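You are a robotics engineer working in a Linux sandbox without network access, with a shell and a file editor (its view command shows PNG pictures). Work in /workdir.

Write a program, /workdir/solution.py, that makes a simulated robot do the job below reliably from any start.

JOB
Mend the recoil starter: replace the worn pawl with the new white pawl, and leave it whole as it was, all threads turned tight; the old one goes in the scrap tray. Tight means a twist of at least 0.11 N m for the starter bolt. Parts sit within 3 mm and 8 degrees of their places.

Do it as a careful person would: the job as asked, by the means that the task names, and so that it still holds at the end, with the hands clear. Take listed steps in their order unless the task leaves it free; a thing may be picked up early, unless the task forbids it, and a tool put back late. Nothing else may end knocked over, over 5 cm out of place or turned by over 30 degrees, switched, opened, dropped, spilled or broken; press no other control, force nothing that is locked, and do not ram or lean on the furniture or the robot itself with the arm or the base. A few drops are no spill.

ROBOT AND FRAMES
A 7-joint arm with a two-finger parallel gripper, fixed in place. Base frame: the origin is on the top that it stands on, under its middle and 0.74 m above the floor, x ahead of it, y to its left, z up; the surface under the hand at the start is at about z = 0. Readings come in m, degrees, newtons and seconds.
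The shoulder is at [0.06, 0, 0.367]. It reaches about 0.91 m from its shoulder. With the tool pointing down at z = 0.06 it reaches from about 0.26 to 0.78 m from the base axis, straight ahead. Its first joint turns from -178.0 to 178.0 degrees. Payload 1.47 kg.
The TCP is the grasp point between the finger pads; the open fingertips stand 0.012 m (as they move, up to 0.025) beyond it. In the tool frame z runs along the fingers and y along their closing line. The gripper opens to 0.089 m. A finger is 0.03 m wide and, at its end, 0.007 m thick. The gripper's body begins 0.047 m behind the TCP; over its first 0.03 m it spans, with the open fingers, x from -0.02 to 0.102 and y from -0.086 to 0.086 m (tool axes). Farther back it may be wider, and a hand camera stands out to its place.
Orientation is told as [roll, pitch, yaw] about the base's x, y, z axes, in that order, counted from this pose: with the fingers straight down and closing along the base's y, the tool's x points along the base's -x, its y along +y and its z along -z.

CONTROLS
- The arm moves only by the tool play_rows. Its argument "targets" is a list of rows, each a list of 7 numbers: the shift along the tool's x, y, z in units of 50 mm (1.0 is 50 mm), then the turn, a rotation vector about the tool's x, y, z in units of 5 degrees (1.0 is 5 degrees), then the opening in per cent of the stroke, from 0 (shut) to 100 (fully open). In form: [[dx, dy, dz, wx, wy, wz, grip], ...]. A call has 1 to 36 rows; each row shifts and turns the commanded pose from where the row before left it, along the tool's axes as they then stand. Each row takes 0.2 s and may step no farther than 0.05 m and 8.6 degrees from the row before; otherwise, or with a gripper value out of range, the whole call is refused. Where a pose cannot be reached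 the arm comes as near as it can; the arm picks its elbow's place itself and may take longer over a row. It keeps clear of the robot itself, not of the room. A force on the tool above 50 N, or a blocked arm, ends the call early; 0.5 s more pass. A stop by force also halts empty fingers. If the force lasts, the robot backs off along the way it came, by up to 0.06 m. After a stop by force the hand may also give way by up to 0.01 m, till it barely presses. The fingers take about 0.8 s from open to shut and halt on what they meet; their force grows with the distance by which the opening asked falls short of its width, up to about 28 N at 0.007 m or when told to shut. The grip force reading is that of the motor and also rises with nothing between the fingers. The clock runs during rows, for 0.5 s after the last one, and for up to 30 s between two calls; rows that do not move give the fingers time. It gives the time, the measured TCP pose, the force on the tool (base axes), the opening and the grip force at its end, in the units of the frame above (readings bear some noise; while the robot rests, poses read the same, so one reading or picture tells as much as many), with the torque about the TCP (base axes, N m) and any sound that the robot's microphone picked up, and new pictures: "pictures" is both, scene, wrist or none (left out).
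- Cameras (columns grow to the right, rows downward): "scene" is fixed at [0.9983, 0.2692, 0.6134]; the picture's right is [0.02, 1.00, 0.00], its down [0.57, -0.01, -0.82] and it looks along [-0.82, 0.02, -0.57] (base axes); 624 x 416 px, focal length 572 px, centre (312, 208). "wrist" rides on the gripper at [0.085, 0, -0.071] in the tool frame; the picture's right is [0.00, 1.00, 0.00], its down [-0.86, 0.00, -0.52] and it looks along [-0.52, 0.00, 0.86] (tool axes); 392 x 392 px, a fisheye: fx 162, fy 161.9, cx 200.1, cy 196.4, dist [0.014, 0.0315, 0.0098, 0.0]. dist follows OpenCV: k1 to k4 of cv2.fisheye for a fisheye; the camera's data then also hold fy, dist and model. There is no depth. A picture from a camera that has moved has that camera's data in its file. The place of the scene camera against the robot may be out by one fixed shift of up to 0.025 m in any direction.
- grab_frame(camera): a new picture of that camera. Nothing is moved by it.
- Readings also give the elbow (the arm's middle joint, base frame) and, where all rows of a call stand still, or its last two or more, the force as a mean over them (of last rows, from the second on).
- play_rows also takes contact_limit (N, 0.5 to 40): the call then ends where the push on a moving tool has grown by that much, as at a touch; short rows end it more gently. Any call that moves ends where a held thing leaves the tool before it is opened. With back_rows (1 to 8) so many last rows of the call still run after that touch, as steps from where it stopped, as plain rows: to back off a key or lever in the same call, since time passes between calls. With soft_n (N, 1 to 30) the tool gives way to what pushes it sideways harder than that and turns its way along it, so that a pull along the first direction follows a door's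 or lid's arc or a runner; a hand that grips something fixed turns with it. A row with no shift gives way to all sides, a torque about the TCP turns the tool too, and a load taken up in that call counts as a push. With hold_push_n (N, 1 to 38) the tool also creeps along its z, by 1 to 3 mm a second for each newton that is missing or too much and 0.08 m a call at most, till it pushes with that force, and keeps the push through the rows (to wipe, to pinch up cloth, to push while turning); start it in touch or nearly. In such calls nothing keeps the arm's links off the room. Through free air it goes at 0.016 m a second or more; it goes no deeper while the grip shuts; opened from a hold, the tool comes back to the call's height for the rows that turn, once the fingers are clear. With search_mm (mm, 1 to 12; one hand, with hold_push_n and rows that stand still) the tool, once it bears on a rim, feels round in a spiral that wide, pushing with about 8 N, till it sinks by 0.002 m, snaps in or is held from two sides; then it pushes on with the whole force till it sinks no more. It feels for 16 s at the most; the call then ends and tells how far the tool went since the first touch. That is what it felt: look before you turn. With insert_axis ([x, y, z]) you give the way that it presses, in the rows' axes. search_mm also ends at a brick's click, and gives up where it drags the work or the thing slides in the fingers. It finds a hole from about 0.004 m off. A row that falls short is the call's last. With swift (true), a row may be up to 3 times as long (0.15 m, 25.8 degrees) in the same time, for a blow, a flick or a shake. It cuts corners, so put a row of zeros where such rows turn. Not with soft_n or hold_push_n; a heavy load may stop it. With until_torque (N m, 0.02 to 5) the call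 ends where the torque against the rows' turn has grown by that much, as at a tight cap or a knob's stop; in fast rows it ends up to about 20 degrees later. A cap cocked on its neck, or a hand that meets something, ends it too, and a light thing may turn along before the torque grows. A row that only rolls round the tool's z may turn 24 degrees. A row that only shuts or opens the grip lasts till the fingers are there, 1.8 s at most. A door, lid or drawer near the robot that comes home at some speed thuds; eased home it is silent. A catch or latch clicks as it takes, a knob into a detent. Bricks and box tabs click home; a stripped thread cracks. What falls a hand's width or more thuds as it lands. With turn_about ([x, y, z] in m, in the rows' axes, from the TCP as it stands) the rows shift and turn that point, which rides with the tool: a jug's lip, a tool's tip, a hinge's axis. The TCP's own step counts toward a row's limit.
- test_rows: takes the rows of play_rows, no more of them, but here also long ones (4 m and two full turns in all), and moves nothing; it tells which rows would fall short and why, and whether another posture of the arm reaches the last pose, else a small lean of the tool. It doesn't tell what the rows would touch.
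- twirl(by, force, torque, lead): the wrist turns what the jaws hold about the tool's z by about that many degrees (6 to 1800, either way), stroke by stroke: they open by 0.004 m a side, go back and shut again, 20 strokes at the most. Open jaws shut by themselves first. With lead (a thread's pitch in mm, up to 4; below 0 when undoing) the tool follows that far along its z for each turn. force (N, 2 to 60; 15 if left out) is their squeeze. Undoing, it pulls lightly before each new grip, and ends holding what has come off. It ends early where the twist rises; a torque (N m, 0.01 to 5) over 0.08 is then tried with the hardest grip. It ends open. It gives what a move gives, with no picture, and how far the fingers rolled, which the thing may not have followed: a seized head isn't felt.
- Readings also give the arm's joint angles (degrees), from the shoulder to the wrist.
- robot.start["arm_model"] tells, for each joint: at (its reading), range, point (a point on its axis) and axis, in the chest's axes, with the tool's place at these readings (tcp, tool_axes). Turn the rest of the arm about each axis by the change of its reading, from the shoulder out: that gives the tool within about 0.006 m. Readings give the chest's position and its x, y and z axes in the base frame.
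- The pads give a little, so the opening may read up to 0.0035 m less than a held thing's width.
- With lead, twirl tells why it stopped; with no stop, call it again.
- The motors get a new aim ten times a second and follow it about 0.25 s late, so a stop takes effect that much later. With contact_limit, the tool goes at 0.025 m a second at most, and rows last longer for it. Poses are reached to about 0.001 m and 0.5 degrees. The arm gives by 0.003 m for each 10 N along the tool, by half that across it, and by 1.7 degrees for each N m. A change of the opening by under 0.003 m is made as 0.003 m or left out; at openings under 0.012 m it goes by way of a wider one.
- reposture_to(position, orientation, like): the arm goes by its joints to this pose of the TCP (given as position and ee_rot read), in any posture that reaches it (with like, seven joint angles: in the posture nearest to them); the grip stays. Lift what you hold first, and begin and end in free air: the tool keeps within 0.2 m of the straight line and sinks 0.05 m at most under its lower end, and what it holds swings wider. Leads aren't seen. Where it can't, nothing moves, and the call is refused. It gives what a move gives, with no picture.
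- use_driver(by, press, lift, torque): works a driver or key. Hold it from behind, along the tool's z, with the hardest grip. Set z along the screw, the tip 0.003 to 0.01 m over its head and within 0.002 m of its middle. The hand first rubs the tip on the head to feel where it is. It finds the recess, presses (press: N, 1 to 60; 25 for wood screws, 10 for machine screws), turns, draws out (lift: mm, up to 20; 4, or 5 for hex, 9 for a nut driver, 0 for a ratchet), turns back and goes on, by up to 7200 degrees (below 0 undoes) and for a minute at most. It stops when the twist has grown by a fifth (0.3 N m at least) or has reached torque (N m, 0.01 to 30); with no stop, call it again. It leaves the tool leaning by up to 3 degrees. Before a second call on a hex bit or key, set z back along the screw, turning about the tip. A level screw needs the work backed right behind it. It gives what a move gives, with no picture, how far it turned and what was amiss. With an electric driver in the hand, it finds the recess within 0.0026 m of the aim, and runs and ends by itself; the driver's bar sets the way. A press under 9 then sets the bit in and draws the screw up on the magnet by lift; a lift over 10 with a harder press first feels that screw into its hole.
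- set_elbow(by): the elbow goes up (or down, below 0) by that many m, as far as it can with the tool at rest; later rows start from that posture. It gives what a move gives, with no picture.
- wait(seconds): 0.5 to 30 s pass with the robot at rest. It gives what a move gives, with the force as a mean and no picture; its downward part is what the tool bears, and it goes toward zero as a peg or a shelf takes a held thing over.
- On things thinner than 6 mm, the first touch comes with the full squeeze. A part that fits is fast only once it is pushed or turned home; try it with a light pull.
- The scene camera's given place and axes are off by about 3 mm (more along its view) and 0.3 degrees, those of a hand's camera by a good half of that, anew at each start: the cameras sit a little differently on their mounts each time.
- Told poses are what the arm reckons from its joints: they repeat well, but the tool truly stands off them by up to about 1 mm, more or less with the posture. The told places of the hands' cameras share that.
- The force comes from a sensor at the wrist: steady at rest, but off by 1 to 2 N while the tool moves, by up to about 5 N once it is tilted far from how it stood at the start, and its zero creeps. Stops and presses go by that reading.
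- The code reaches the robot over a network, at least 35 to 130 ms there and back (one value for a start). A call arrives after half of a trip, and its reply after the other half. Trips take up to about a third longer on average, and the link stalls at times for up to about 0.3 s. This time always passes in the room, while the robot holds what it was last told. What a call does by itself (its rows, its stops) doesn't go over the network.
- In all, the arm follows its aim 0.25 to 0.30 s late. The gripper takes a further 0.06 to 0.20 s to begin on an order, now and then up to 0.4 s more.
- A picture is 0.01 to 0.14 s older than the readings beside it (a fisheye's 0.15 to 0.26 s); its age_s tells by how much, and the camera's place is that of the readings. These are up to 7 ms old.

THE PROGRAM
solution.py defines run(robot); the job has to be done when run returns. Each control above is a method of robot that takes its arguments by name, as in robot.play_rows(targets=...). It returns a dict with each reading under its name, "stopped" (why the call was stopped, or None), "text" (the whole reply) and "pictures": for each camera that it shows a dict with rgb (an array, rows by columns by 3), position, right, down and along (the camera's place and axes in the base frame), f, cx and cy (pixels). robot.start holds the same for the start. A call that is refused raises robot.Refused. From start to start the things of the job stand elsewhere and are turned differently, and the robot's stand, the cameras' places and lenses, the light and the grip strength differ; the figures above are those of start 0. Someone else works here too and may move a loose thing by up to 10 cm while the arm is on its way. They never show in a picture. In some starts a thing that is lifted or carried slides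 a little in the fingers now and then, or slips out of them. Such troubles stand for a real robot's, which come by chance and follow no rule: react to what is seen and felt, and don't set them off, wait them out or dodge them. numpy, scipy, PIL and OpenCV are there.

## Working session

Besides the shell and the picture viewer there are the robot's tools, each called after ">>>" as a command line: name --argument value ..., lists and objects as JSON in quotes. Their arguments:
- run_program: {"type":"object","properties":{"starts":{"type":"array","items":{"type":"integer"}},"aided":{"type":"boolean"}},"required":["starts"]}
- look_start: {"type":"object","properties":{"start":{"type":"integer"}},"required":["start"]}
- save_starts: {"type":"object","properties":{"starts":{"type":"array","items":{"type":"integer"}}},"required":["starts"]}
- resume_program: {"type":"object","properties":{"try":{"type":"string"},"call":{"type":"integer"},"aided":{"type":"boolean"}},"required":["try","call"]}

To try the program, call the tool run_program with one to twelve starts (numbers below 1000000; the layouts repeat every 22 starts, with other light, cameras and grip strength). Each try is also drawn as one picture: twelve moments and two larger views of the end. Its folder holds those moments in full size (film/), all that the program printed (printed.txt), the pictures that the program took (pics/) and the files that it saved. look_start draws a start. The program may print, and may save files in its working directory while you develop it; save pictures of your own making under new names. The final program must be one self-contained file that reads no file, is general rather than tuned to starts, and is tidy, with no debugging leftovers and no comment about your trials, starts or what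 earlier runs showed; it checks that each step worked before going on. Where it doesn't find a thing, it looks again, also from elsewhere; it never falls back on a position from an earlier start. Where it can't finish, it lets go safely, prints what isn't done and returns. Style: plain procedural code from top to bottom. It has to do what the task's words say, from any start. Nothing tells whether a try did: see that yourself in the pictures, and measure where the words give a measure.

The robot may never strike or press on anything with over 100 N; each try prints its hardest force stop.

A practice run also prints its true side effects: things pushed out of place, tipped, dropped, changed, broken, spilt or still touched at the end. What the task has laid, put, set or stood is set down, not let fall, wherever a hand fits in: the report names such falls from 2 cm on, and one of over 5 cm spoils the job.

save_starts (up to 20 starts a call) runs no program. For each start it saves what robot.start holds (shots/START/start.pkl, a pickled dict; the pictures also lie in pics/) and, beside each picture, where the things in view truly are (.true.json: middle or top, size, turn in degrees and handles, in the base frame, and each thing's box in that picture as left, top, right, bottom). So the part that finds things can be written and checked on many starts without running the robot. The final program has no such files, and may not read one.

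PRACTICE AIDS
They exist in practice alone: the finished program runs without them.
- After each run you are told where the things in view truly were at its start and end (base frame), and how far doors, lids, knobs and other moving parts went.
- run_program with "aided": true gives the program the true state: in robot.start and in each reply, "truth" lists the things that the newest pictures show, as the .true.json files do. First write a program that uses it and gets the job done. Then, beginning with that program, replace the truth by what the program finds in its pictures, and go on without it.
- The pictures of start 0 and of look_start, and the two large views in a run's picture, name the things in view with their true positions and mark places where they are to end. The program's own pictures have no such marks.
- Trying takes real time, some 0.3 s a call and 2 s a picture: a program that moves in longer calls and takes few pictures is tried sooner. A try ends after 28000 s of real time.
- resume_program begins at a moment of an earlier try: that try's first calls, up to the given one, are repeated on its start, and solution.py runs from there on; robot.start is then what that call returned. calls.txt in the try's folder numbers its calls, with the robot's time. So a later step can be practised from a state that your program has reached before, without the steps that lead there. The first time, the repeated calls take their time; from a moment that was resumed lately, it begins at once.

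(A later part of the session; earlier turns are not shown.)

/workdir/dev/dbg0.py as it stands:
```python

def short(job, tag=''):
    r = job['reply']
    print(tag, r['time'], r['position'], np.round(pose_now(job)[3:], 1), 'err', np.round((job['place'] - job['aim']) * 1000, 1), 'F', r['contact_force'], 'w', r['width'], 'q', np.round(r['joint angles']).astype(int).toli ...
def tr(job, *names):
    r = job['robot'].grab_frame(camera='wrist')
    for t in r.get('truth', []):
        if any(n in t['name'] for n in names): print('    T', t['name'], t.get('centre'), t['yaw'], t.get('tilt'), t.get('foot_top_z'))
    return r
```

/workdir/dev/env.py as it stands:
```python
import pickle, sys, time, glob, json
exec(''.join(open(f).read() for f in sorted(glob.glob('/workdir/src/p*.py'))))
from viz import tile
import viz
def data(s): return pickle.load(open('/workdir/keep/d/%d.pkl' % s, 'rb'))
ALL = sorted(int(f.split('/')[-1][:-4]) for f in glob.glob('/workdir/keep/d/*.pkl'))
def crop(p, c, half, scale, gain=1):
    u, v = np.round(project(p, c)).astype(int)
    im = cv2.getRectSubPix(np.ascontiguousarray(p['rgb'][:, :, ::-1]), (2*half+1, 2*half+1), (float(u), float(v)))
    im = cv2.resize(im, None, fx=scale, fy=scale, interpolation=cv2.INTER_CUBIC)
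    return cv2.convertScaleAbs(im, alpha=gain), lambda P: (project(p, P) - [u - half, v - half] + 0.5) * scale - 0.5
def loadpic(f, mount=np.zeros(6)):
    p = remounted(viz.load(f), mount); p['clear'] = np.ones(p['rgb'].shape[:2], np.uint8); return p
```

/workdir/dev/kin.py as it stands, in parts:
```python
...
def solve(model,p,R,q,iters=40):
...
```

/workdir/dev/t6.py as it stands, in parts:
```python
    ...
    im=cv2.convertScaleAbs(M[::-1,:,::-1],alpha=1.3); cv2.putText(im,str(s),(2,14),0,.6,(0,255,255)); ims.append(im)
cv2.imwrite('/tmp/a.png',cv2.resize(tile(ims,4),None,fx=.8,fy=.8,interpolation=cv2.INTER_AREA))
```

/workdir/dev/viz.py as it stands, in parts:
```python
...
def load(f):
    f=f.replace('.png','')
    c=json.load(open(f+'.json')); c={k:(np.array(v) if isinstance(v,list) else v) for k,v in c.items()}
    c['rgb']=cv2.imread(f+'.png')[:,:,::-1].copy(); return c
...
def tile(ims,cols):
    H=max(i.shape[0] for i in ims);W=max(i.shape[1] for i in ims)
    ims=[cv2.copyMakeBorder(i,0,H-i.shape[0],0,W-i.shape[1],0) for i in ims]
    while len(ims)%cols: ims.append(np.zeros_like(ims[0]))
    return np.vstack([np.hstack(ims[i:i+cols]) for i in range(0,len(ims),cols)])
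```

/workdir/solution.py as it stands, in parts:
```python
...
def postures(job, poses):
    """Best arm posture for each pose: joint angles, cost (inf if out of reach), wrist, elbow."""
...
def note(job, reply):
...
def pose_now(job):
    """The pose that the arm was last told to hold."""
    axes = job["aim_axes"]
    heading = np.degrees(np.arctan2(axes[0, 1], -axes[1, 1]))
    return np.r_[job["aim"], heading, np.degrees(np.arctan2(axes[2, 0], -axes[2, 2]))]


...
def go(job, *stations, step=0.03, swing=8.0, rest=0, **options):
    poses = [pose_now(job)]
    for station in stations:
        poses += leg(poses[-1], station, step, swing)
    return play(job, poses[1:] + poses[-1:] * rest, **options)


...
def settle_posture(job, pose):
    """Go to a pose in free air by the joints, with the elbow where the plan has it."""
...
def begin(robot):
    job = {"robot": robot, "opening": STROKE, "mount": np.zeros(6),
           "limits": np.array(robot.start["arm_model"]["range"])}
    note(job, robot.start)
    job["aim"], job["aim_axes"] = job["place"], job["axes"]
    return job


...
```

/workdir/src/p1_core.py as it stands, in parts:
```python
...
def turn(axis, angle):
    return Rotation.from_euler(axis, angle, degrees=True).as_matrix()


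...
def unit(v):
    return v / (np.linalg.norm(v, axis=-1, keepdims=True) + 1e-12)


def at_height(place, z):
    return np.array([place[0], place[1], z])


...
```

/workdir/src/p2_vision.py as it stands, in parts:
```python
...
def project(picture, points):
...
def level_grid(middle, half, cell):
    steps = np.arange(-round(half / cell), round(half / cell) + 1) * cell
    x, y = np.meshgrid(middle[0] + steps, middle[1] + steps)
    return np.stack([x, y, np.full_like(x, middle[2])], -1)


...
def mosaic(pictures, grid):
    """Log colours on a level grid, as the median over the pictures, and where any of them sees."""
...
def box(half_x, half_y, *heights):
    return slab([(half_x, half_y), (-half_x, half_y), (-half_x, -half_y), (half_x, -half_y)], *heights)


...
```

```bash
cd /workdir && cat >> src/p2_vision.py <<'E'
def bare_bench(pictures, grid, starter):
    """Which cells of the grid are bare wood, like that around the starter."""
    colours, seen = mosaic(pictures, grid)
    colours = cv2.GaussianBlur(colours, (0, 0), 1.0)
    tone = colours @ np.array([[1, -1, 0], [0, 1, -1], [0.07, 0.07, 0.07]]).T
    around = tone[seen & (abs(np.linalg.norm(grid[..., :2] - starter[:2], axis=-1) - 0.14) < 0.04)]
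    wood = np.median(around, 0)
    for _ in range(3):
        wood = np.median(around[np.argsort(np.linalg.norm(around - wood, axis=1))[:len(around) // 2]], 0)
    steep = np.hypot(*np.gradient(colours, axis=(0, 1))).max(-1)
    plain = ndimage.binary_opening(seen & (steep < 0.1) & (np.linalg.norm(tone - wood, axis=-1) < 0.2), iterations=3)
    labels, count = ndimage.label(plain)
    wooden = [k for k in range(1, count + 1)
              if np.sum(labels == k) > 600 and np.linalg.norm(np.median(tone[labels == k], 0) - wood) < 0.09]
    return np.isin(labels, wooden)


def rays(picture, pixels):
    flat = (pixels + 0.5 - [picture["cx"], picture["cy"]]) / [picture["f"], picture["fy"]]
    angles = np.linspace(0, 1.4, 200)
    angle = np.interp(np.hypot(*flat.T), angles * np.polyval(np.r_[picture["dist"][::-1], 1], angles ** 2), angles)
    return np.c_[unit(flat) * np.sin(angle)[:, None], np.cos(angle)] @ picture["frame"]


def high_points(pictures):
    """Points above the bench, from corners followed through three neighbouring hand pictures."""
    greys = [cv2.cvtColor(picture["rgb"], cv2.COLOR_RGB2GRAY) for picture in pictures]
    greys = [cv2.addWeighted(grey, 1.5, cv2.GaussianBlur(grey, (0, 0), 12), -1.5, 128) for grey in greys]
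    clear = cv2.erode(pictures[0]["clear"], np.ones((9, 9)))
    found = []
    for first, picture in enumerate(pictures):
        corners = cv2.goodFeaturesToTrack(greys[first], 900, 0.005, 4, mask=clear)[:, 0]
        sight = rays(picture, corners)
        for distance in (0.16, 0.22, 0.3, 0.5):
            lines, good = [], True
            for other, grey in zip(pictures, greys):
                guess = np.float32(project(other, picture["eye"] + distance * sight))
                pixels, ok, error = cv2.calcOpticalFlowPyrLK(greys[first], grey, corners, guess, winSize=(11, 11),
                                                             maxLevel=1, flags=cv2.OPTFLOW_USE_INITIAL_FLOW)
                good &= (ok[:, 0] > 0) & (error[:, 0] < 14) & (ndimage.map_coordinates(clear, pixels.T[::-1], order=0) > 0)
                lines.append(rays(other, pixels))
            across = np.eye(3) - np.einsum("vni,vnj->vnij", lines, lines)
            eyes = np.array([other["eye"] for other in pictures])
            points = np.linalg.solve(across.sum(0) + 1e-9 * np.eye(3),
                                     np.einsum("vnij,vj->ni", across, eyes)[..., None])[..., 0]
            miss = np.linalg.norm(unit(points - eyes[:, None]) - lines, axis=-1).max(0)
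            found.append(points[good & (miss < 0.003) & (points[:, 2] > 0.025)
                                & (np.linalg.norm(points - eyes[0], axis=1) < 0.7)])
    points = np.vstack(found)
    points = points[np.unique(np.round(points / 0.012), axis=0, return_index=True)[1]]
    return points[np.sum(np.linalg.norm(points[:, None] - points, axis=-1) < 0.035, 1) > 4]
E
cat > dev/t8.py <<'E'
from env import *
ims=[]
for s in ALL:
    D=data(s); mid=np.mean([p['eye'] for p in D['survey']],0)
    g=level_grid(at_height(mid,0),0.6,0.004); t=time.time()
    B=bare_bench(D['survey'],g,D['starter'])
    P=np.vstack([high_points(D['survey'][:3]),high_points(D['survey'][3:])]); print(s,len(P),time.time()-t)
    M=np.exp(mosaic(D['survey'],g)[0])-8; M[B,2]+=70
    im=cv2.resize(cv2.convertScaleAbs(M[:,:,::-1]),None,fx=1.3,fy=1.3)
    px=lambda p:tuple(np.round((p[:2]-g[0,0,:2])/.004*1.3).astype(int))
    for p in P[np.argsort(P[:,2])]:
        cv2.circle(im,px(p),2,cv2.applyColorMap(np.uint8([[min(255,p[2]/.3*255)]]),cv2.COLORMAP_JET)[0,0].tolist(),-1)
    L=D['T']['starter leaflet']; c=L['centre']+box(.21,.0965,0)@turn('z',L['yaw']).T
    cv2.polylines(im,[np.int32([px(q) for q in c])],True,(255,0,255))
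    im=im[::-1].copy(); cv2.putText(im,str(s),(2,14),0,.6,(0,0,255)); ims.append(im)
cv2.imwrite('/tmp/a.png',tile(ims,4))
E
python3 dev/t8.py
```

```text
0 287 0.298980712890625
1 229 0.2785682678222656
2 337 0.29389429092407227
3 286 0.25797224044799805
6 252 0.2844047546386719
9 276 0.2486252784729004
10 187 0.25495409965515137
15 204 0.25874829292297363
17 133 0.24740839004516602
18 276 0.27889013290405273
19 124 0.2879774570465088
```

View /tmp/a.png

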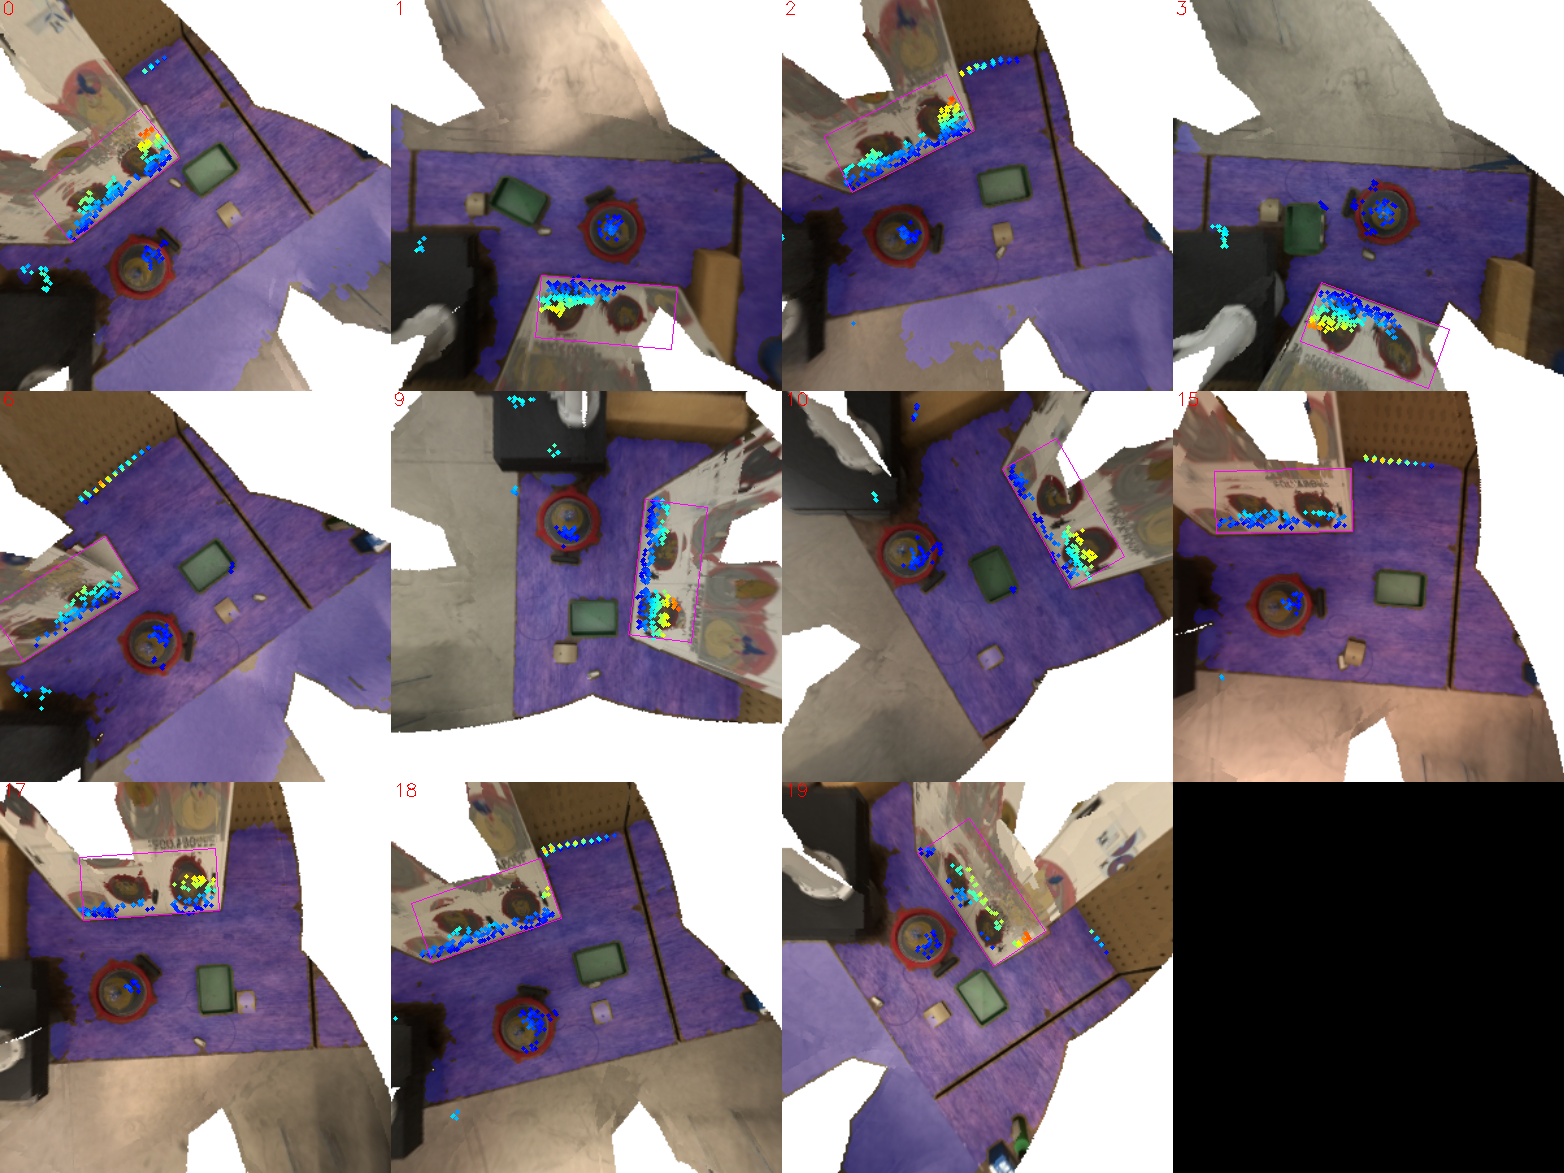

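```bash
cd /workdir
cat > dev/e11.py <<'E'
def run(robot):
    job = begin(robot)
    def el(tag):
        q, c, w, e = postures(job, pose_now(job)); short(job, tag); print('     elbow', job['reply']['elbow'], 'plan', e[0].round(3), q[0].round(), c)
    print(job['limits'].tolist())
    el('start')
    r = note(job, robot.set_elbow(by=0.3)); el('elbow'); print(r['text'][:200])
    P = pose_now(job); P[2] = 0.33; go(job, P)
    go(job, np.r_[0.35, 0.0, 0.33, 0, 0]); el('front')
    r = note(job, robot.set_elbow(by=0.3)); el('elbow'); print(r['text'][:200])
    settle_posture(job, pose_now(job)); el('settle'); print(job['reply']['text'][:200])
    for P in ([0.2, 0.092, 0.13, 18, 0], [0.22, 0.098, 0.13, 18, -20], [0.21, 0.095, 0.06, 18, -20], [0.2, 0.092, 0.06, 18, -10], [0.2, 0.092, 0.06, 18, 0], [0.266, 0.073, 0.1, 18, 0], [0.266, 0.073, 0.06, 18, 0]):
        if robot.start['position'][1] > -0.2 or robot.start['position'][0] > 0.33: break
        try: go(job, np.array(P)); el('near'); print(job['reply']['text'][:300])
        except robot.Refused as e: print(e)
E
cat > mk.sh <<'E'
#!/bin/bash
cd /workdir; cat src/p*.py dev/dbg0.py "$@" > solution.py; python3 -m pyflakes solution.py 2>/dev/null || python3 -c "import ast;ast.parse(open('solution.py').read())"
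E
chmod +x mk.sh; ./mk.sh dev/e11.py; python3 -c "
import pickle
for s in range(20):
    d=pickle.load(open('shots/%d/start.pkl'%s,'rb')); print(s,d['position'],d['ee_rot'],d['joint angles'])"
```

```text
0 [0.4154, 0.3354, 0.3456] [0.0, 0.0, -0.1] [36.3, 3.0, 7.2, 110.4, -0.4, 66.7, -136.3]
1 [0.1682, 0.3277, 0.3074] [0.0, 0.0, 0.0] [64.8, -23.2, 6.3, 142.9, 2.9, 60.3, -110.7]
2 [0.4369, 0.3073, 0.3521] [0.0, -0.1, 0.1] [32.6, 2.2, 6.7, 110.2, -0.3, 67.5, -140.7]
3 [0.4736, 0.2469, 0.2783] [0.0, 0.0, 0.0] [10.0, 5.6, 21.4, 119.0, -2.5, 55.8, -147.3]
4 [0.0953, 0.4034, 0.2528] [0.0, 0.0, 0.0] [79.2, -6.6, 5.7, 137.3, 0.9, 49.3, -95.7]
5 [-0.0192, 0.3764, 0.2611] [0.0, 0.0, 0.0] [95.3, -11.3, 6.4, 140.5, 1.6, 50.8, -79.4]
6 [0.1425, 0.3863, 0.3086] [0.0, 0.0, 0.0] [71.1, -13.1, 6.5, 133.8, 1.7, 59.2, -103.4]
7 [0.4716, 0.251, 0.2724] [0.0, -0.1, 0.0] [9.6, 6.2, 22.3, 119.5, -2.9, 54.8, -146.5]
8 [0.2435, 0.3818, 0.3485] [0.0, 0.0, 0.0] [57.4, -9.5, 6.5, 123.6, 1.2, 65.9, -116.7]
9 [0.1512, -0.3839, 0.3499] [-0.1, -0.1, 0.0] [-80.9, -15.3, 3.9, 129.0, 1.2, 66.2, 102.3]
10 [0.4223, -0.1888, 0.3237] [0.0, 0.0, 0.1] [-38.2, -11.4, 10.0, 129.5, 2.2, 61.8, 150.5]
11 [0.4565, 0.0755, 0.3253] [0.0, 0.0, 0.0] [90.4, -39.3, -66.5, 127.8, -37.2, 74.0, -138.6]
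12 [0.4341, 0.3109, 0.3153] [0.0, 0.0, 0.1] [32.6, 3.9, 7.3, 114.4, -0.5, 61.8, -139.9]
13 [0.2266, -0.2898, 0.2764] [0.0, 0.0, 0.1] [-65.0, -23.1, 4.7, 148.2, 2.2, 54.8, 118.0]
14 [0.4544, 0.2656, 0.2783] [0.0, 0.0, 0.0] [20.7, 4.2, 13.5, 120.5, -1.2, 55.4, -145.2]
15 [0.4882, 0.2166, 0.2741] [-0.1, -0.1, 0.0] [6.4, 5.6, 21.0, 119.8, -2.5, 55.0, -151.2]
16 [0.3195, -0.2392, 0.2612] [0.0, 0.0, 0.0] [-47.6, -17.7, 4.9, 146.4, 1.9, 51.3, 135.9]
17 [0.4425, 0.1353, 0.3159] [0.0, 0.0, -0.1] [94.8, -32.3, -65.9, 129.2, -31.6, 68.7, -134.6]
18 [0.2986, 0.3119, 0.3026] [0.0, 0.0, -0.1] [46.1, -13.2, 6.2, 134.9, 1.6, 58.2, -128.6]
19 [0.241, -0.3612, 0.2789] [-0.1, -0.1, -0.1] [-67.7, -9.2, 4.2, 135.2, 0.8, 53.8, 116.0]
```

>>> run_program --starts '[13,17,10]' --aided true

```text
start 13: the program ran to its end; ended at 20 s after 12 calls; force stops 0; side effects: none; picture: runs/012_start13/film.png
truly, at the start (base frame, m): recoil starter middle [0.329, -0.409, 0.031], turned 43.0 degrees; white pawl middle [0.2, 0.092, 0.011], turned 18.0 degrees; guide plate middle [0.323, -0.414, 0.051], turned 43.0 degrees; brake washer middle [0.323, -0.414, 0.059], turned 43.0 degrees; starter bolt middle [0.323, -0.414, 0.057], turned 43.0 degrees; worn pawl middle [0.336, -0.386, 0.032], turned 43.0 degrees; scrap top [0.231, -0.138, 0.004], turned 163.0 degrees; starter leaflet middle [0.022, -0.407, 0.133], turned 92.0 degrees; scrap tray middle [0.231, -0.138, 0.015], turned 163.0 degrees; pawl block middle [0.256, 0.066, 0.008], turned 124.0 degrees
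truly, at the end (base frame, m): recoil starter middle [0.329, -0.409, 0.031], turned 43.0 degrees; white pawl middle [0.2, 0.092, 0.011], turned 18.0 degrees; guide plate middle [0.323, -0.414, 0.051], turned 43.0 degrees; brake washer middle [0.323, -0.414, 0.059], turned 43.0 degrees; starter bolt middle [0.323, -0.414, 0.057], turned 43.0 degrees; worn pawl middle [0.336, -0.386, 0.032], turned 43.0 degrees; scrap top [0.231, -0.138, 0.004], turned 163.0 degrees; pawl block middle [0.256, 0.066, 0.008], turned 124.0 degrees; scrap tray middle [0.231, -0.138, 0.015], turned 163.0 degrees; stabilizer bottle middle [0.166, 0.403, 0.04], turned 104.0 degrees; air filter box middle [0.24, 0.499, 0.016], turned 108.0 degrees
] [0.43166278]
time: 15.8
position: [0.2096, 0.0942, 0.0601]
ee_rot: [0.0, -20.4, -162.3]
contact_force: [0.5, -0.3, -0.1]
moment: [0.05, 0.07, -0.01]
width: 0.0888
finger_force: 0.0
joint angles: [98.3, -96.0, -106.0, 161.2, -88.7, 99.8, 64.3]
elbow: [0.152, -0.2801, 0.3221]
joints allow a turn about the tool's z
near 16.8 [0.1997, 0.0922, 0.0597] [ 17.9 -10. ] err [-0.3  0.2 -0.3] F [0.7, -0.3, -0.2] w 0.0888 q [88, -92, -110, 172, -100, 94, 62] 
     elbow [0.097, -0.2941, 0.339] plan [0.053 0.103 0.646] [122.  15. -70. 174.  64.  21. -30.] [1.23577689]
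time: 16.8
position: [0.1997, 0.0922, 0.0597]
ee_rot: [-0.2, -10.2, -162.3]
contact_force: [0.7, -0.3, -0.2]
moment: [0.05, 0.1, 0.0]
width: 0.0888
finger_force: 0.0
joint angles: [87.6, -92.1, -109.6, 171.8, -100.5, 93.9, 62.4]
elbow: [0.097, -0.2941, 0.339]
joints allow a turn about the tool's z o
near 17.8 [0.1994, 0.0925, 0.0595] [17.9 -0. ] err [-0.6  0.5 -0.5] F [0.1, -0.1, 0.0] w 0.0888 q [77, -86, -116, 180, -116, 86, 60] 
     elbow [0.0411, -0.297, 0.3652] plan [0.127 0.075 0.647] [ 39.  10.  18. 169. 114.  -3. -75.] [1.32857708]
time: 17.8
position: [0.1994, 0.0925, 0.0595]
ee_rot: [0.0, -0.2, -162.5]
contact_force: [0.1, -0.1, 0.0]
moment: [0.02, 0.03, 0.0]
width: 0.0888
finger_force: 0.2
joint angles: [77.3, -85.9, -116.1, 180.0, -115.9, 86.0, 59.7]
elbow: [0.0411, -0.297, 0.3652]
joints allow a turn about the tool's z of
near 19.0 [0.266, 0.0727, 0.1002] [18.  0.] err [ 0.  -0.3  0.2] F [0.5, -0.1, -0.1] w 0.0888 q [79, -94, -97, 172, -98, 93, 53] 
     elbow [0.0549, -0.2959, 0.3401] plan [0.009 0.092 0.645] [-33. -21.  73. 174.  60.  24. -38.] [1.46169554]
time: 19.0
position: [0.266, 0.0727, 0.1002]
ee_rot: [-0.1, -0.2, -162.4]
contact_force: [0.5, -0.1, -0.1]
moment: [-0.01, 0.08, -0.01]
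width: 0.0888
finger_force: 0.1
joint angles: [78.9, -94.0, -97.2, 171.6, -97.5, 93.0, 53.0]
elbow: [0.0549, -0.2959, 0.3401]
joints allow a turn about the tool's z
near 20.2 [0.2649, 0.0725, 0.0596] [18.  0.] err [-0.9 -0.4 -0.3] F [0.2, -0.2, -0.1] w 0.0888 q [80, -92, -109, 170, -109, 89, 53] 
     elbow [0.0579, -0.296, 0.3399] plan [ 0.158 -0.013  0.648] [-16.   9.  16. 170. -71.   3.  52.] [0.8514322]
time: 20.2
position: [0.2649, 0.0725, 0.0596]
ee_rot: [0.0, -0.3, -162.5]
contact_force: [0.2, -0.2, -0.1]
moment: [0.03, 0.04, 0.0]
width: 0.0888
finger_force: 0.1
joint angles: [80.0, -91.9, -109.0, 170.0, -108.8, 88.8, 53.0]
elbow: [0.0579, -0.296, 0.3399]
joints allow a turn about the tool's z o

start 17: the program ran to its end; ended at 10 s after 5 calls; force stops 0; side effects: none; picture: runs/012_start17/film.png
truly, at the start (base frame, m): recoil starter middle [0.302, 0.129, 0.031], turned 47.0 degrees; white pawl middle [0.519, -0.028, 0.011], turned -116.0 degrees; guide plate middle [0.297, 0.123, 0.051], turned 47.0 degrees; brake washer middle [0.297, 0.123, 0.059], turned 47.0 degrees; starter bolt middle [0.297, 0.123, 0.057], turned 47.0 degrees; scrap top [0.565, 0.129, 0.004], turned -86.0 degrees; scrap tray middle [0.565, 0.129, 0.015], turned -86.0 degrees; pawl block middle [0.656, 0.091, 0.008], turned 3.0 degrees; starter leaflet middle [0.367, 0.453, 0.133], turned 4.0 degrees
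truly, at the end (base frame, m): recoil starter middle [0.302, 0.129, 0.031], turned 47.0 degrees; white pawl middle [0.519, -0.028, 0.011], turned -116.0 degrees; guide plate middle [0.297, 0.123, 0.051], turned 47.0 degrees; brake washer middle [0.297, 0.123, 0.059], turned 47.0 degrees; starter bolt middle [0.297, 0.123, 0.057], turned 47.0 degrees; scrap top [0.565, 0.129, 0.004], turned -86.0 degrees; scrap tray middle [0.565, 0.129, 0.015], turned -86.0 degrees
[[-175.0, 175.0], [-116.0, 118.0], [-175.0, 175.0], [-3.0, 181.0], [-175.0, 175.0], [-95.0, 178.0], [-175.0, 175.0]]
start 0.0 [0.4425, 0.1353, 0.3159] [179.9   0. ] err [0. 0. 0.] F [-0.1, 0.1, 0.0] w 0.0888 q [95, -32, -66, 129, -32, 69, -135] 
     elbow [0.119, -0.1341, 0.6258] plan [ 0.076 -0.056  0.659] [  67.  -16.  -44.  131.  -13.   62. -150.] [0.42217755]
elbow 1.4 [0.4423, 0.1351, 0.3154] [179.9   0. ] err [-0.2 -0.2 -0.5] F [-0.2, -0.3, 0.0] w 0.0888 q [57, -14, -36, 131, -9, 61, -153] 
     elbow [0.0699, -0.0411, 0.662] plan [ 0.076 -0.056  0.659] [  67.  -16.  -44.  131.  -13.   62. -150.] [0.42217755]
time: 1.4
position: [0.4423, 0.1351, 0.3154]
ee_rot: [0.0, 0.1, -0.1]
contact_force: [-0.2, -0.3, 0.0]
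moment: [0.04, -0.03, -0.01]
width: 0.0888
finger_force: 0.0
joint angles: [57.2, -14.1, -35.5, 1
front 7.5 [0.3502, -0.0001, 0.3304] [0. 0.] err [ 0.2 -0.1  0.4] F [0.2, 0.0, 0.3] w 0.0888 q [12, -37, -10, 149, -6, 68, 6] 
     elbow [-0.0718, -0.0362, 0.6311] plan [-0.073 -0.     0.633] [  0. -37.  -0. 149.  -0.  68.   0.] [6.23086827e-09]
elbow 8.4 [0.3504, -0.0001, 0.3306] [0. 0.] err [ 0.4 -0.1  0.6] F [0.0, 0.0, 0.3] w 0.0888 q [12, -37, -10, 149, -6, 68, 6] 
     elbow [-0.0719, -0.0359, 0.632] plan [-0.073 -0.     0.633] [  0. -37.  -0. 149.  -0.  68.   0.] [6.23086827e-09]
time: 8.4
position: [0.3504, -0.0001, 0.3306]
ee_rot: [-0.1, 0.2, -179.8]
contact_force: [0.0, 0.0, 0.3]
moment: [0.0, -0.01, 0.0]
width: 0.0888
finger_force: 0.0
joint angles: [11.6, -37.3, -10.0, 14
settle 9.5 [0.3496, 0.0001, 0.3298] [0. 0.] err [-0.4  0.1 -0.2] F [-0.3, -0.4, 0.1] w 0.0888 q [0, -37, 0, 149, 0, 68, 0] 
     elbow [-0.0742, -0.0, 0.633] plan [-0.073 -0.     0.633] [  0. -37.  -0. 149.  -0.  68.   0.] [6.23086827e-09]
time: 9.5
position: [0.3496, 0.0001, 0.3298]
ee_rot: [-0.1, 0.1, -179.7]
contact_force: [-0.3, -0.4, 0.1]
moment: [0.05, -0.05, 0.0]
width: 0.0888
finger_force: 0.0
joint angles: [0.0, -36.8, -0.1, 14

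start 10: the program ran to its end; ended at 9 s after 5 calls; force stops 0; side effects: none; picture: runs/012_start10/film.png
truly, at the start (base frame, m): recoil starter middle [0.13, -0.223, 0.031], turned -48.0 degrees; white pawl middle [0.514, -0.603, 0.011], turned 73.0 degrees; guide plate middle [0.125, -0.217, 0.051], turned -48.0 degrees; brake washer middle [0.125, -0.217, 0.059], turned -48.0 degrees; starter bolt middle [0.125, -0.217, 0.057], turned -48.0 degrees; worn pawl middle [0.153, -0.23, 0.032], turned -48.0 degrees; scrap top [0.372, -0.277, 0.004], turned 115.0 degrees; starter leaflet middle [0.591, -0.084, 0.133], turned -60.0 degrees; scrap tray middle [0.372, -0.277, 0.015], turned 115.0 degrees
truly, at the end (base frame, m): recoil starter middle [0.13, -0.223, 0.031], turned -48.0 degrees; white pawl middle [0.514, -0.603, 0.011], turned 73.0 degrees; guide plate middle [0.125, -0.217, 0.051], turned -48.0 degrees; brake washer middle [0.125, -0.217, 0.059], turned -48.0 degrees; starter bolt middle [0.125, -0.217, 0.057], turned -48.0 degrees; scrap top [0.372, -0.277, 0.004], turned 115.0 degrees; starter leaflet middle [0.591, -0.084, 0.133], turned -60.0 degrees; length of timber middle [0.26, 0.234, 0.019], turned 28.0 degrees; scrap tray middle [0.372, -0.277, 0.015], turned 115.0 degrees
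[[-175.0, 175.0], [-116.0, 118.0], [-175.0, 175.0], [-3.0, 181.0], [-175.0, 175.0], [-95.0, 178.0], [-175.0, 175.0]]
start 0.0 [0.4223, -0.1888, 0.3237] [-179.9    0. ] err [0. 0. 0.] F [0.0, 0.0, 0.0] w 0.089 q [-38, -11, 10, 130, 2, 62, 150] 
     elbow [0.06, 0.0121, 0.664] plan [0.061 0.014 0.664] [-41. -12.  13. 130.   3.  62. 150.] [0.30639766]
elbow 0.9 [0.4223, -0.1889, 0.3237] [-179.9    0. ] err [ 0.  -0.1  0. ] F [0.0, -0.1, 0.0] w 0.089 q [-38, -11, 10, 130, 2, 62, 150] 
     elbow [0.06, 0.0121, 0.664] plan [0.061 0.014 0.664] [-41. -12.  13. 130.   3.  62. 150.] [0.30639766]
time: 0.9
position: [0.4223, -0.1889, 0.3237]
ee_rot: [0.0, 0.0, 0.1]
contact_force: [0.0, -0.1, 0.0]
moment: [0.01, 0.0, 0.0]
width: 0.089
finger_force: 0.1
joint angles: [-38.1, -11.4, 10.0, 129.5, 
front 7.0 [0.3504, -0.0002, 0.3306] [-0.  0.] err [ 0.3 -0.2  0.5] F [0.0, 0.1, 0.2] w 0.089 q [2, -37, -2, 149, -2, 68, 1] 
     elbow [-0.073, -0.0068, 0.6329] plan [-0.073 -0.     0.633] [  0. -37.  -0. 149.  -0.  68.   0.] [3.76452276e-08]
elbow 8.0 [0.3503, -0.0002, 0.3305] [-0.  0.] err [ 0.2 -0.2  0.4] F [-0.1, -0.1, 0.0] w 0.089 q [2, -37, -2, 149, -1, 68, 2] 
     elbow [-0.0721, -0.0069, 0.634] plan [-0.073 -0.     0.633] [  0. -37.  -0. 149.  -0.  68.   0.] [3.76452276e-08]
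time: 8.0
position: [0.3503, -0.0002, 0.3305]
ee_rot: [0.2, 0.1, 179.8]
contact_force: [-0.1, -0.1, 0.0]
moment: [0.03, -0.02, -0.01]
width: 0.089
finger_force: 0.0
joint angles: [2.3, -36.6, -1.8, 14
settle 9.0 [0.3503, -0.0002, 0.3305] [-0.  0.] err [ 0.2 -0.2  0.4] F [0.1, 0.2, -0.2] w 0.089 q [1, -37, 0, 149, 0, 68, 1] 
     elbow [-0.0731, -0.0021, 0.634] plan [-0.073 -0.     0.633] [  0. -37.  -0. 149.  -0.  68.   0.] [3.76452276e-08]
time: 9.0
position: [0.3503, -0.0002, 0.3305]
ee_rot: [0.2, 0.1, 179.8]
contact_force: [0.1, 0.2, -0.2]
moment: [-0.02, 0.01, 0.0]
width: 0.089
finger_force: 0.0
joint angles: [0.6, -36.6, -0.4, 148.6
```

```bash
cd /workdir && grep -A1 -E "^(start|elbow |front|settle|near)" runs/012_start13/printed.txt | cut -c1-200
```

```text
start 0.0 [0.2266, -0.2898, 0.2764] [-179.9    0. ] err [0. 0. 0.] F [-0.1, -0.1, 0.0] w 0.0888 q [-65, -23, 5, 148, 2, 55, 118] 
     elbow [0.036, 0.0621, 0.6571] plan [0.026 0.057 0.657] [-60. -23.  -1. 148.  -0.  55. 120.] [0.19204184]
elbow 0.9 [0.2266, -0.2898, 0.2763] [-179.9    0. ] err [ 0.   0.  -0.1] F [-0.1, 0.0, 0.0] w 0.0888 q [-65, -23, 5, 148, 2, 55, 118] 
     elbow [0.036, 0.0621, 0.6571] plan [0.026 0.057 0.657] [-60. -23.  -1. 148.  -0.  55. 120.] [0.19204184]
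--
front 7.1 [0.3501, -0.0001, 0.3299] [-0. -0.] err [ 0.1 -0.1 -0.1] F [0.4, -0.3, -0.5] w 0.0888 q [-7, -37, 6, 149, 3, 68, -3] 
     elbow [-0.0719, 0.021, 0.6331] plan [-0.072  0.     0.634] [ -0. -37.   0. 149.   0.  68.   0.] [1.76944859e-06]
elbow 8.0 [0.3502, -0.0002, 0.33] [-0. -0.] err [ 0.2 -0.2  0. ] F [0.4, -0.3, -0.6] w 0.0888 q [-7, -37, 6, 148, 4, 68, -3] 
     elbow [-0.0719, 0.021, 0.6331] plan [-0.072  0.     0.634] [ -0. -37.   0. 149.   0.  68.   0.] [1.76944859e-06]
--
settle 8.9 [0.3501, -0.0003, 0.3298] [-0. -0.] err [ 0.1 -0.3 -0.2] F [0.4, 0.2, -0.4] w 0.0888 q [-1, -36, 1, 149, 0, 68, 0] 
     elbow [-0.072, 0.0021, 0.6339] plan [-0.072  0.     0.634] [ -0. -37.   0. 149.   0.  68.   0.] [1.76944859e-06]
--
near 13.3 [0.2063, 0.0926, 0.1372] [17.9 -0. ] err [ 0.   0.5 -0. ] F [0.4, 0.0, -0.4] w 0.0888 q [77, -111, -90, 181, -90, 111, 61] 
     elbow [0.0479, -0.278, 0.2619] plan [0.018 0.204 0.58 ] [ -64.  -46.   75.  168. -114.  -50.  112.] [2.82094656]
--
near 14.5 [0.2201, 0.0981, 0.1294] [ 17.9 -20.1] err [ 0.1  0.1 -0.5] F [0.0, -0.1, -0.4] w 0.0888 q [101, -97, -89, 160, -72, 105, 68] 
     elbow [0.168, -0.275, 0.334] plan [ 0.048 -0.013  0.664] [ 33. -14.  -5. 168.   3.  45.   8.] [0.37136845]
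--
near 15.8 [0.2096, 0.0942, 0.0601] [ 18. -20.] err [-0.3 -0.7  0.1] F [0.5, -0.3, -0.1] w 0.0888 q [98, -96, -106, 161, -89, 100, 64] 
     elbow [0.152, -0.2801, 0.3221] plan [0.128 0.049 0.653] [ 43.   6. -11. 169.  14.  25.   0.] [0.43166278]
--
near 16.8 [0.1997, 0.0922, 0.0597] [ 17.9 -10. ] err [-0.3  0.2 -0.3] F [0.7, -0.3, -0.2] w 0.0888 q [88, -92, -110, 172, -100, 94, 62] 
     elbow [0.097, -0.2941, 0.339] plan [0.053 0.103 0.646] [122.  15. -70. 174.  64.  21. -30.] [1.23577689]
--
near 17.8 [0.1994, 0.0925, 0.0595] [17.9 -0. ] err [-0.6  0.5 -0.5] F [0.1, -0.1, 0.0] w 0.0888 q [77, -86, -116, 180, -116, 86, 60] 
     elbow [0.0411, -0.297, 0.3652] plan [0.127 0.075 0.647] [ 39.  10.  18. 169. 114.  -3. -75.] [1.32857708]
--
near 19.0 [0.266, 0.0727, 0.1002] [18.  0.] err [ 0.  -0.3  0.2] F [0.5, -0.1, -0.1] w 0.0888 q [79, -94, -97, 172, -98, 93, 53] 
     elbow [0.0549, -0.2959, 0.3401] plan [0.009 0.092 0.645] [-33. -21.  73. 174.  60.  24. -38.] [1.46169554]
--
near 20.2 [0.2649, 0.0725, 0.0596] [18.  0.] err [-0.9 -0.4 -0.3] F [0.2, -0.2, -0.1] w 0.0888 q [80, -92, -109, 170, -109, 89, 53] 
     elbow [0.0579, -0.296, 0.3399] plan [ 0.158 -0.013  0.648] [-16.   9.  16. 170. -71.   3.  52.] [0.8514322]
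```

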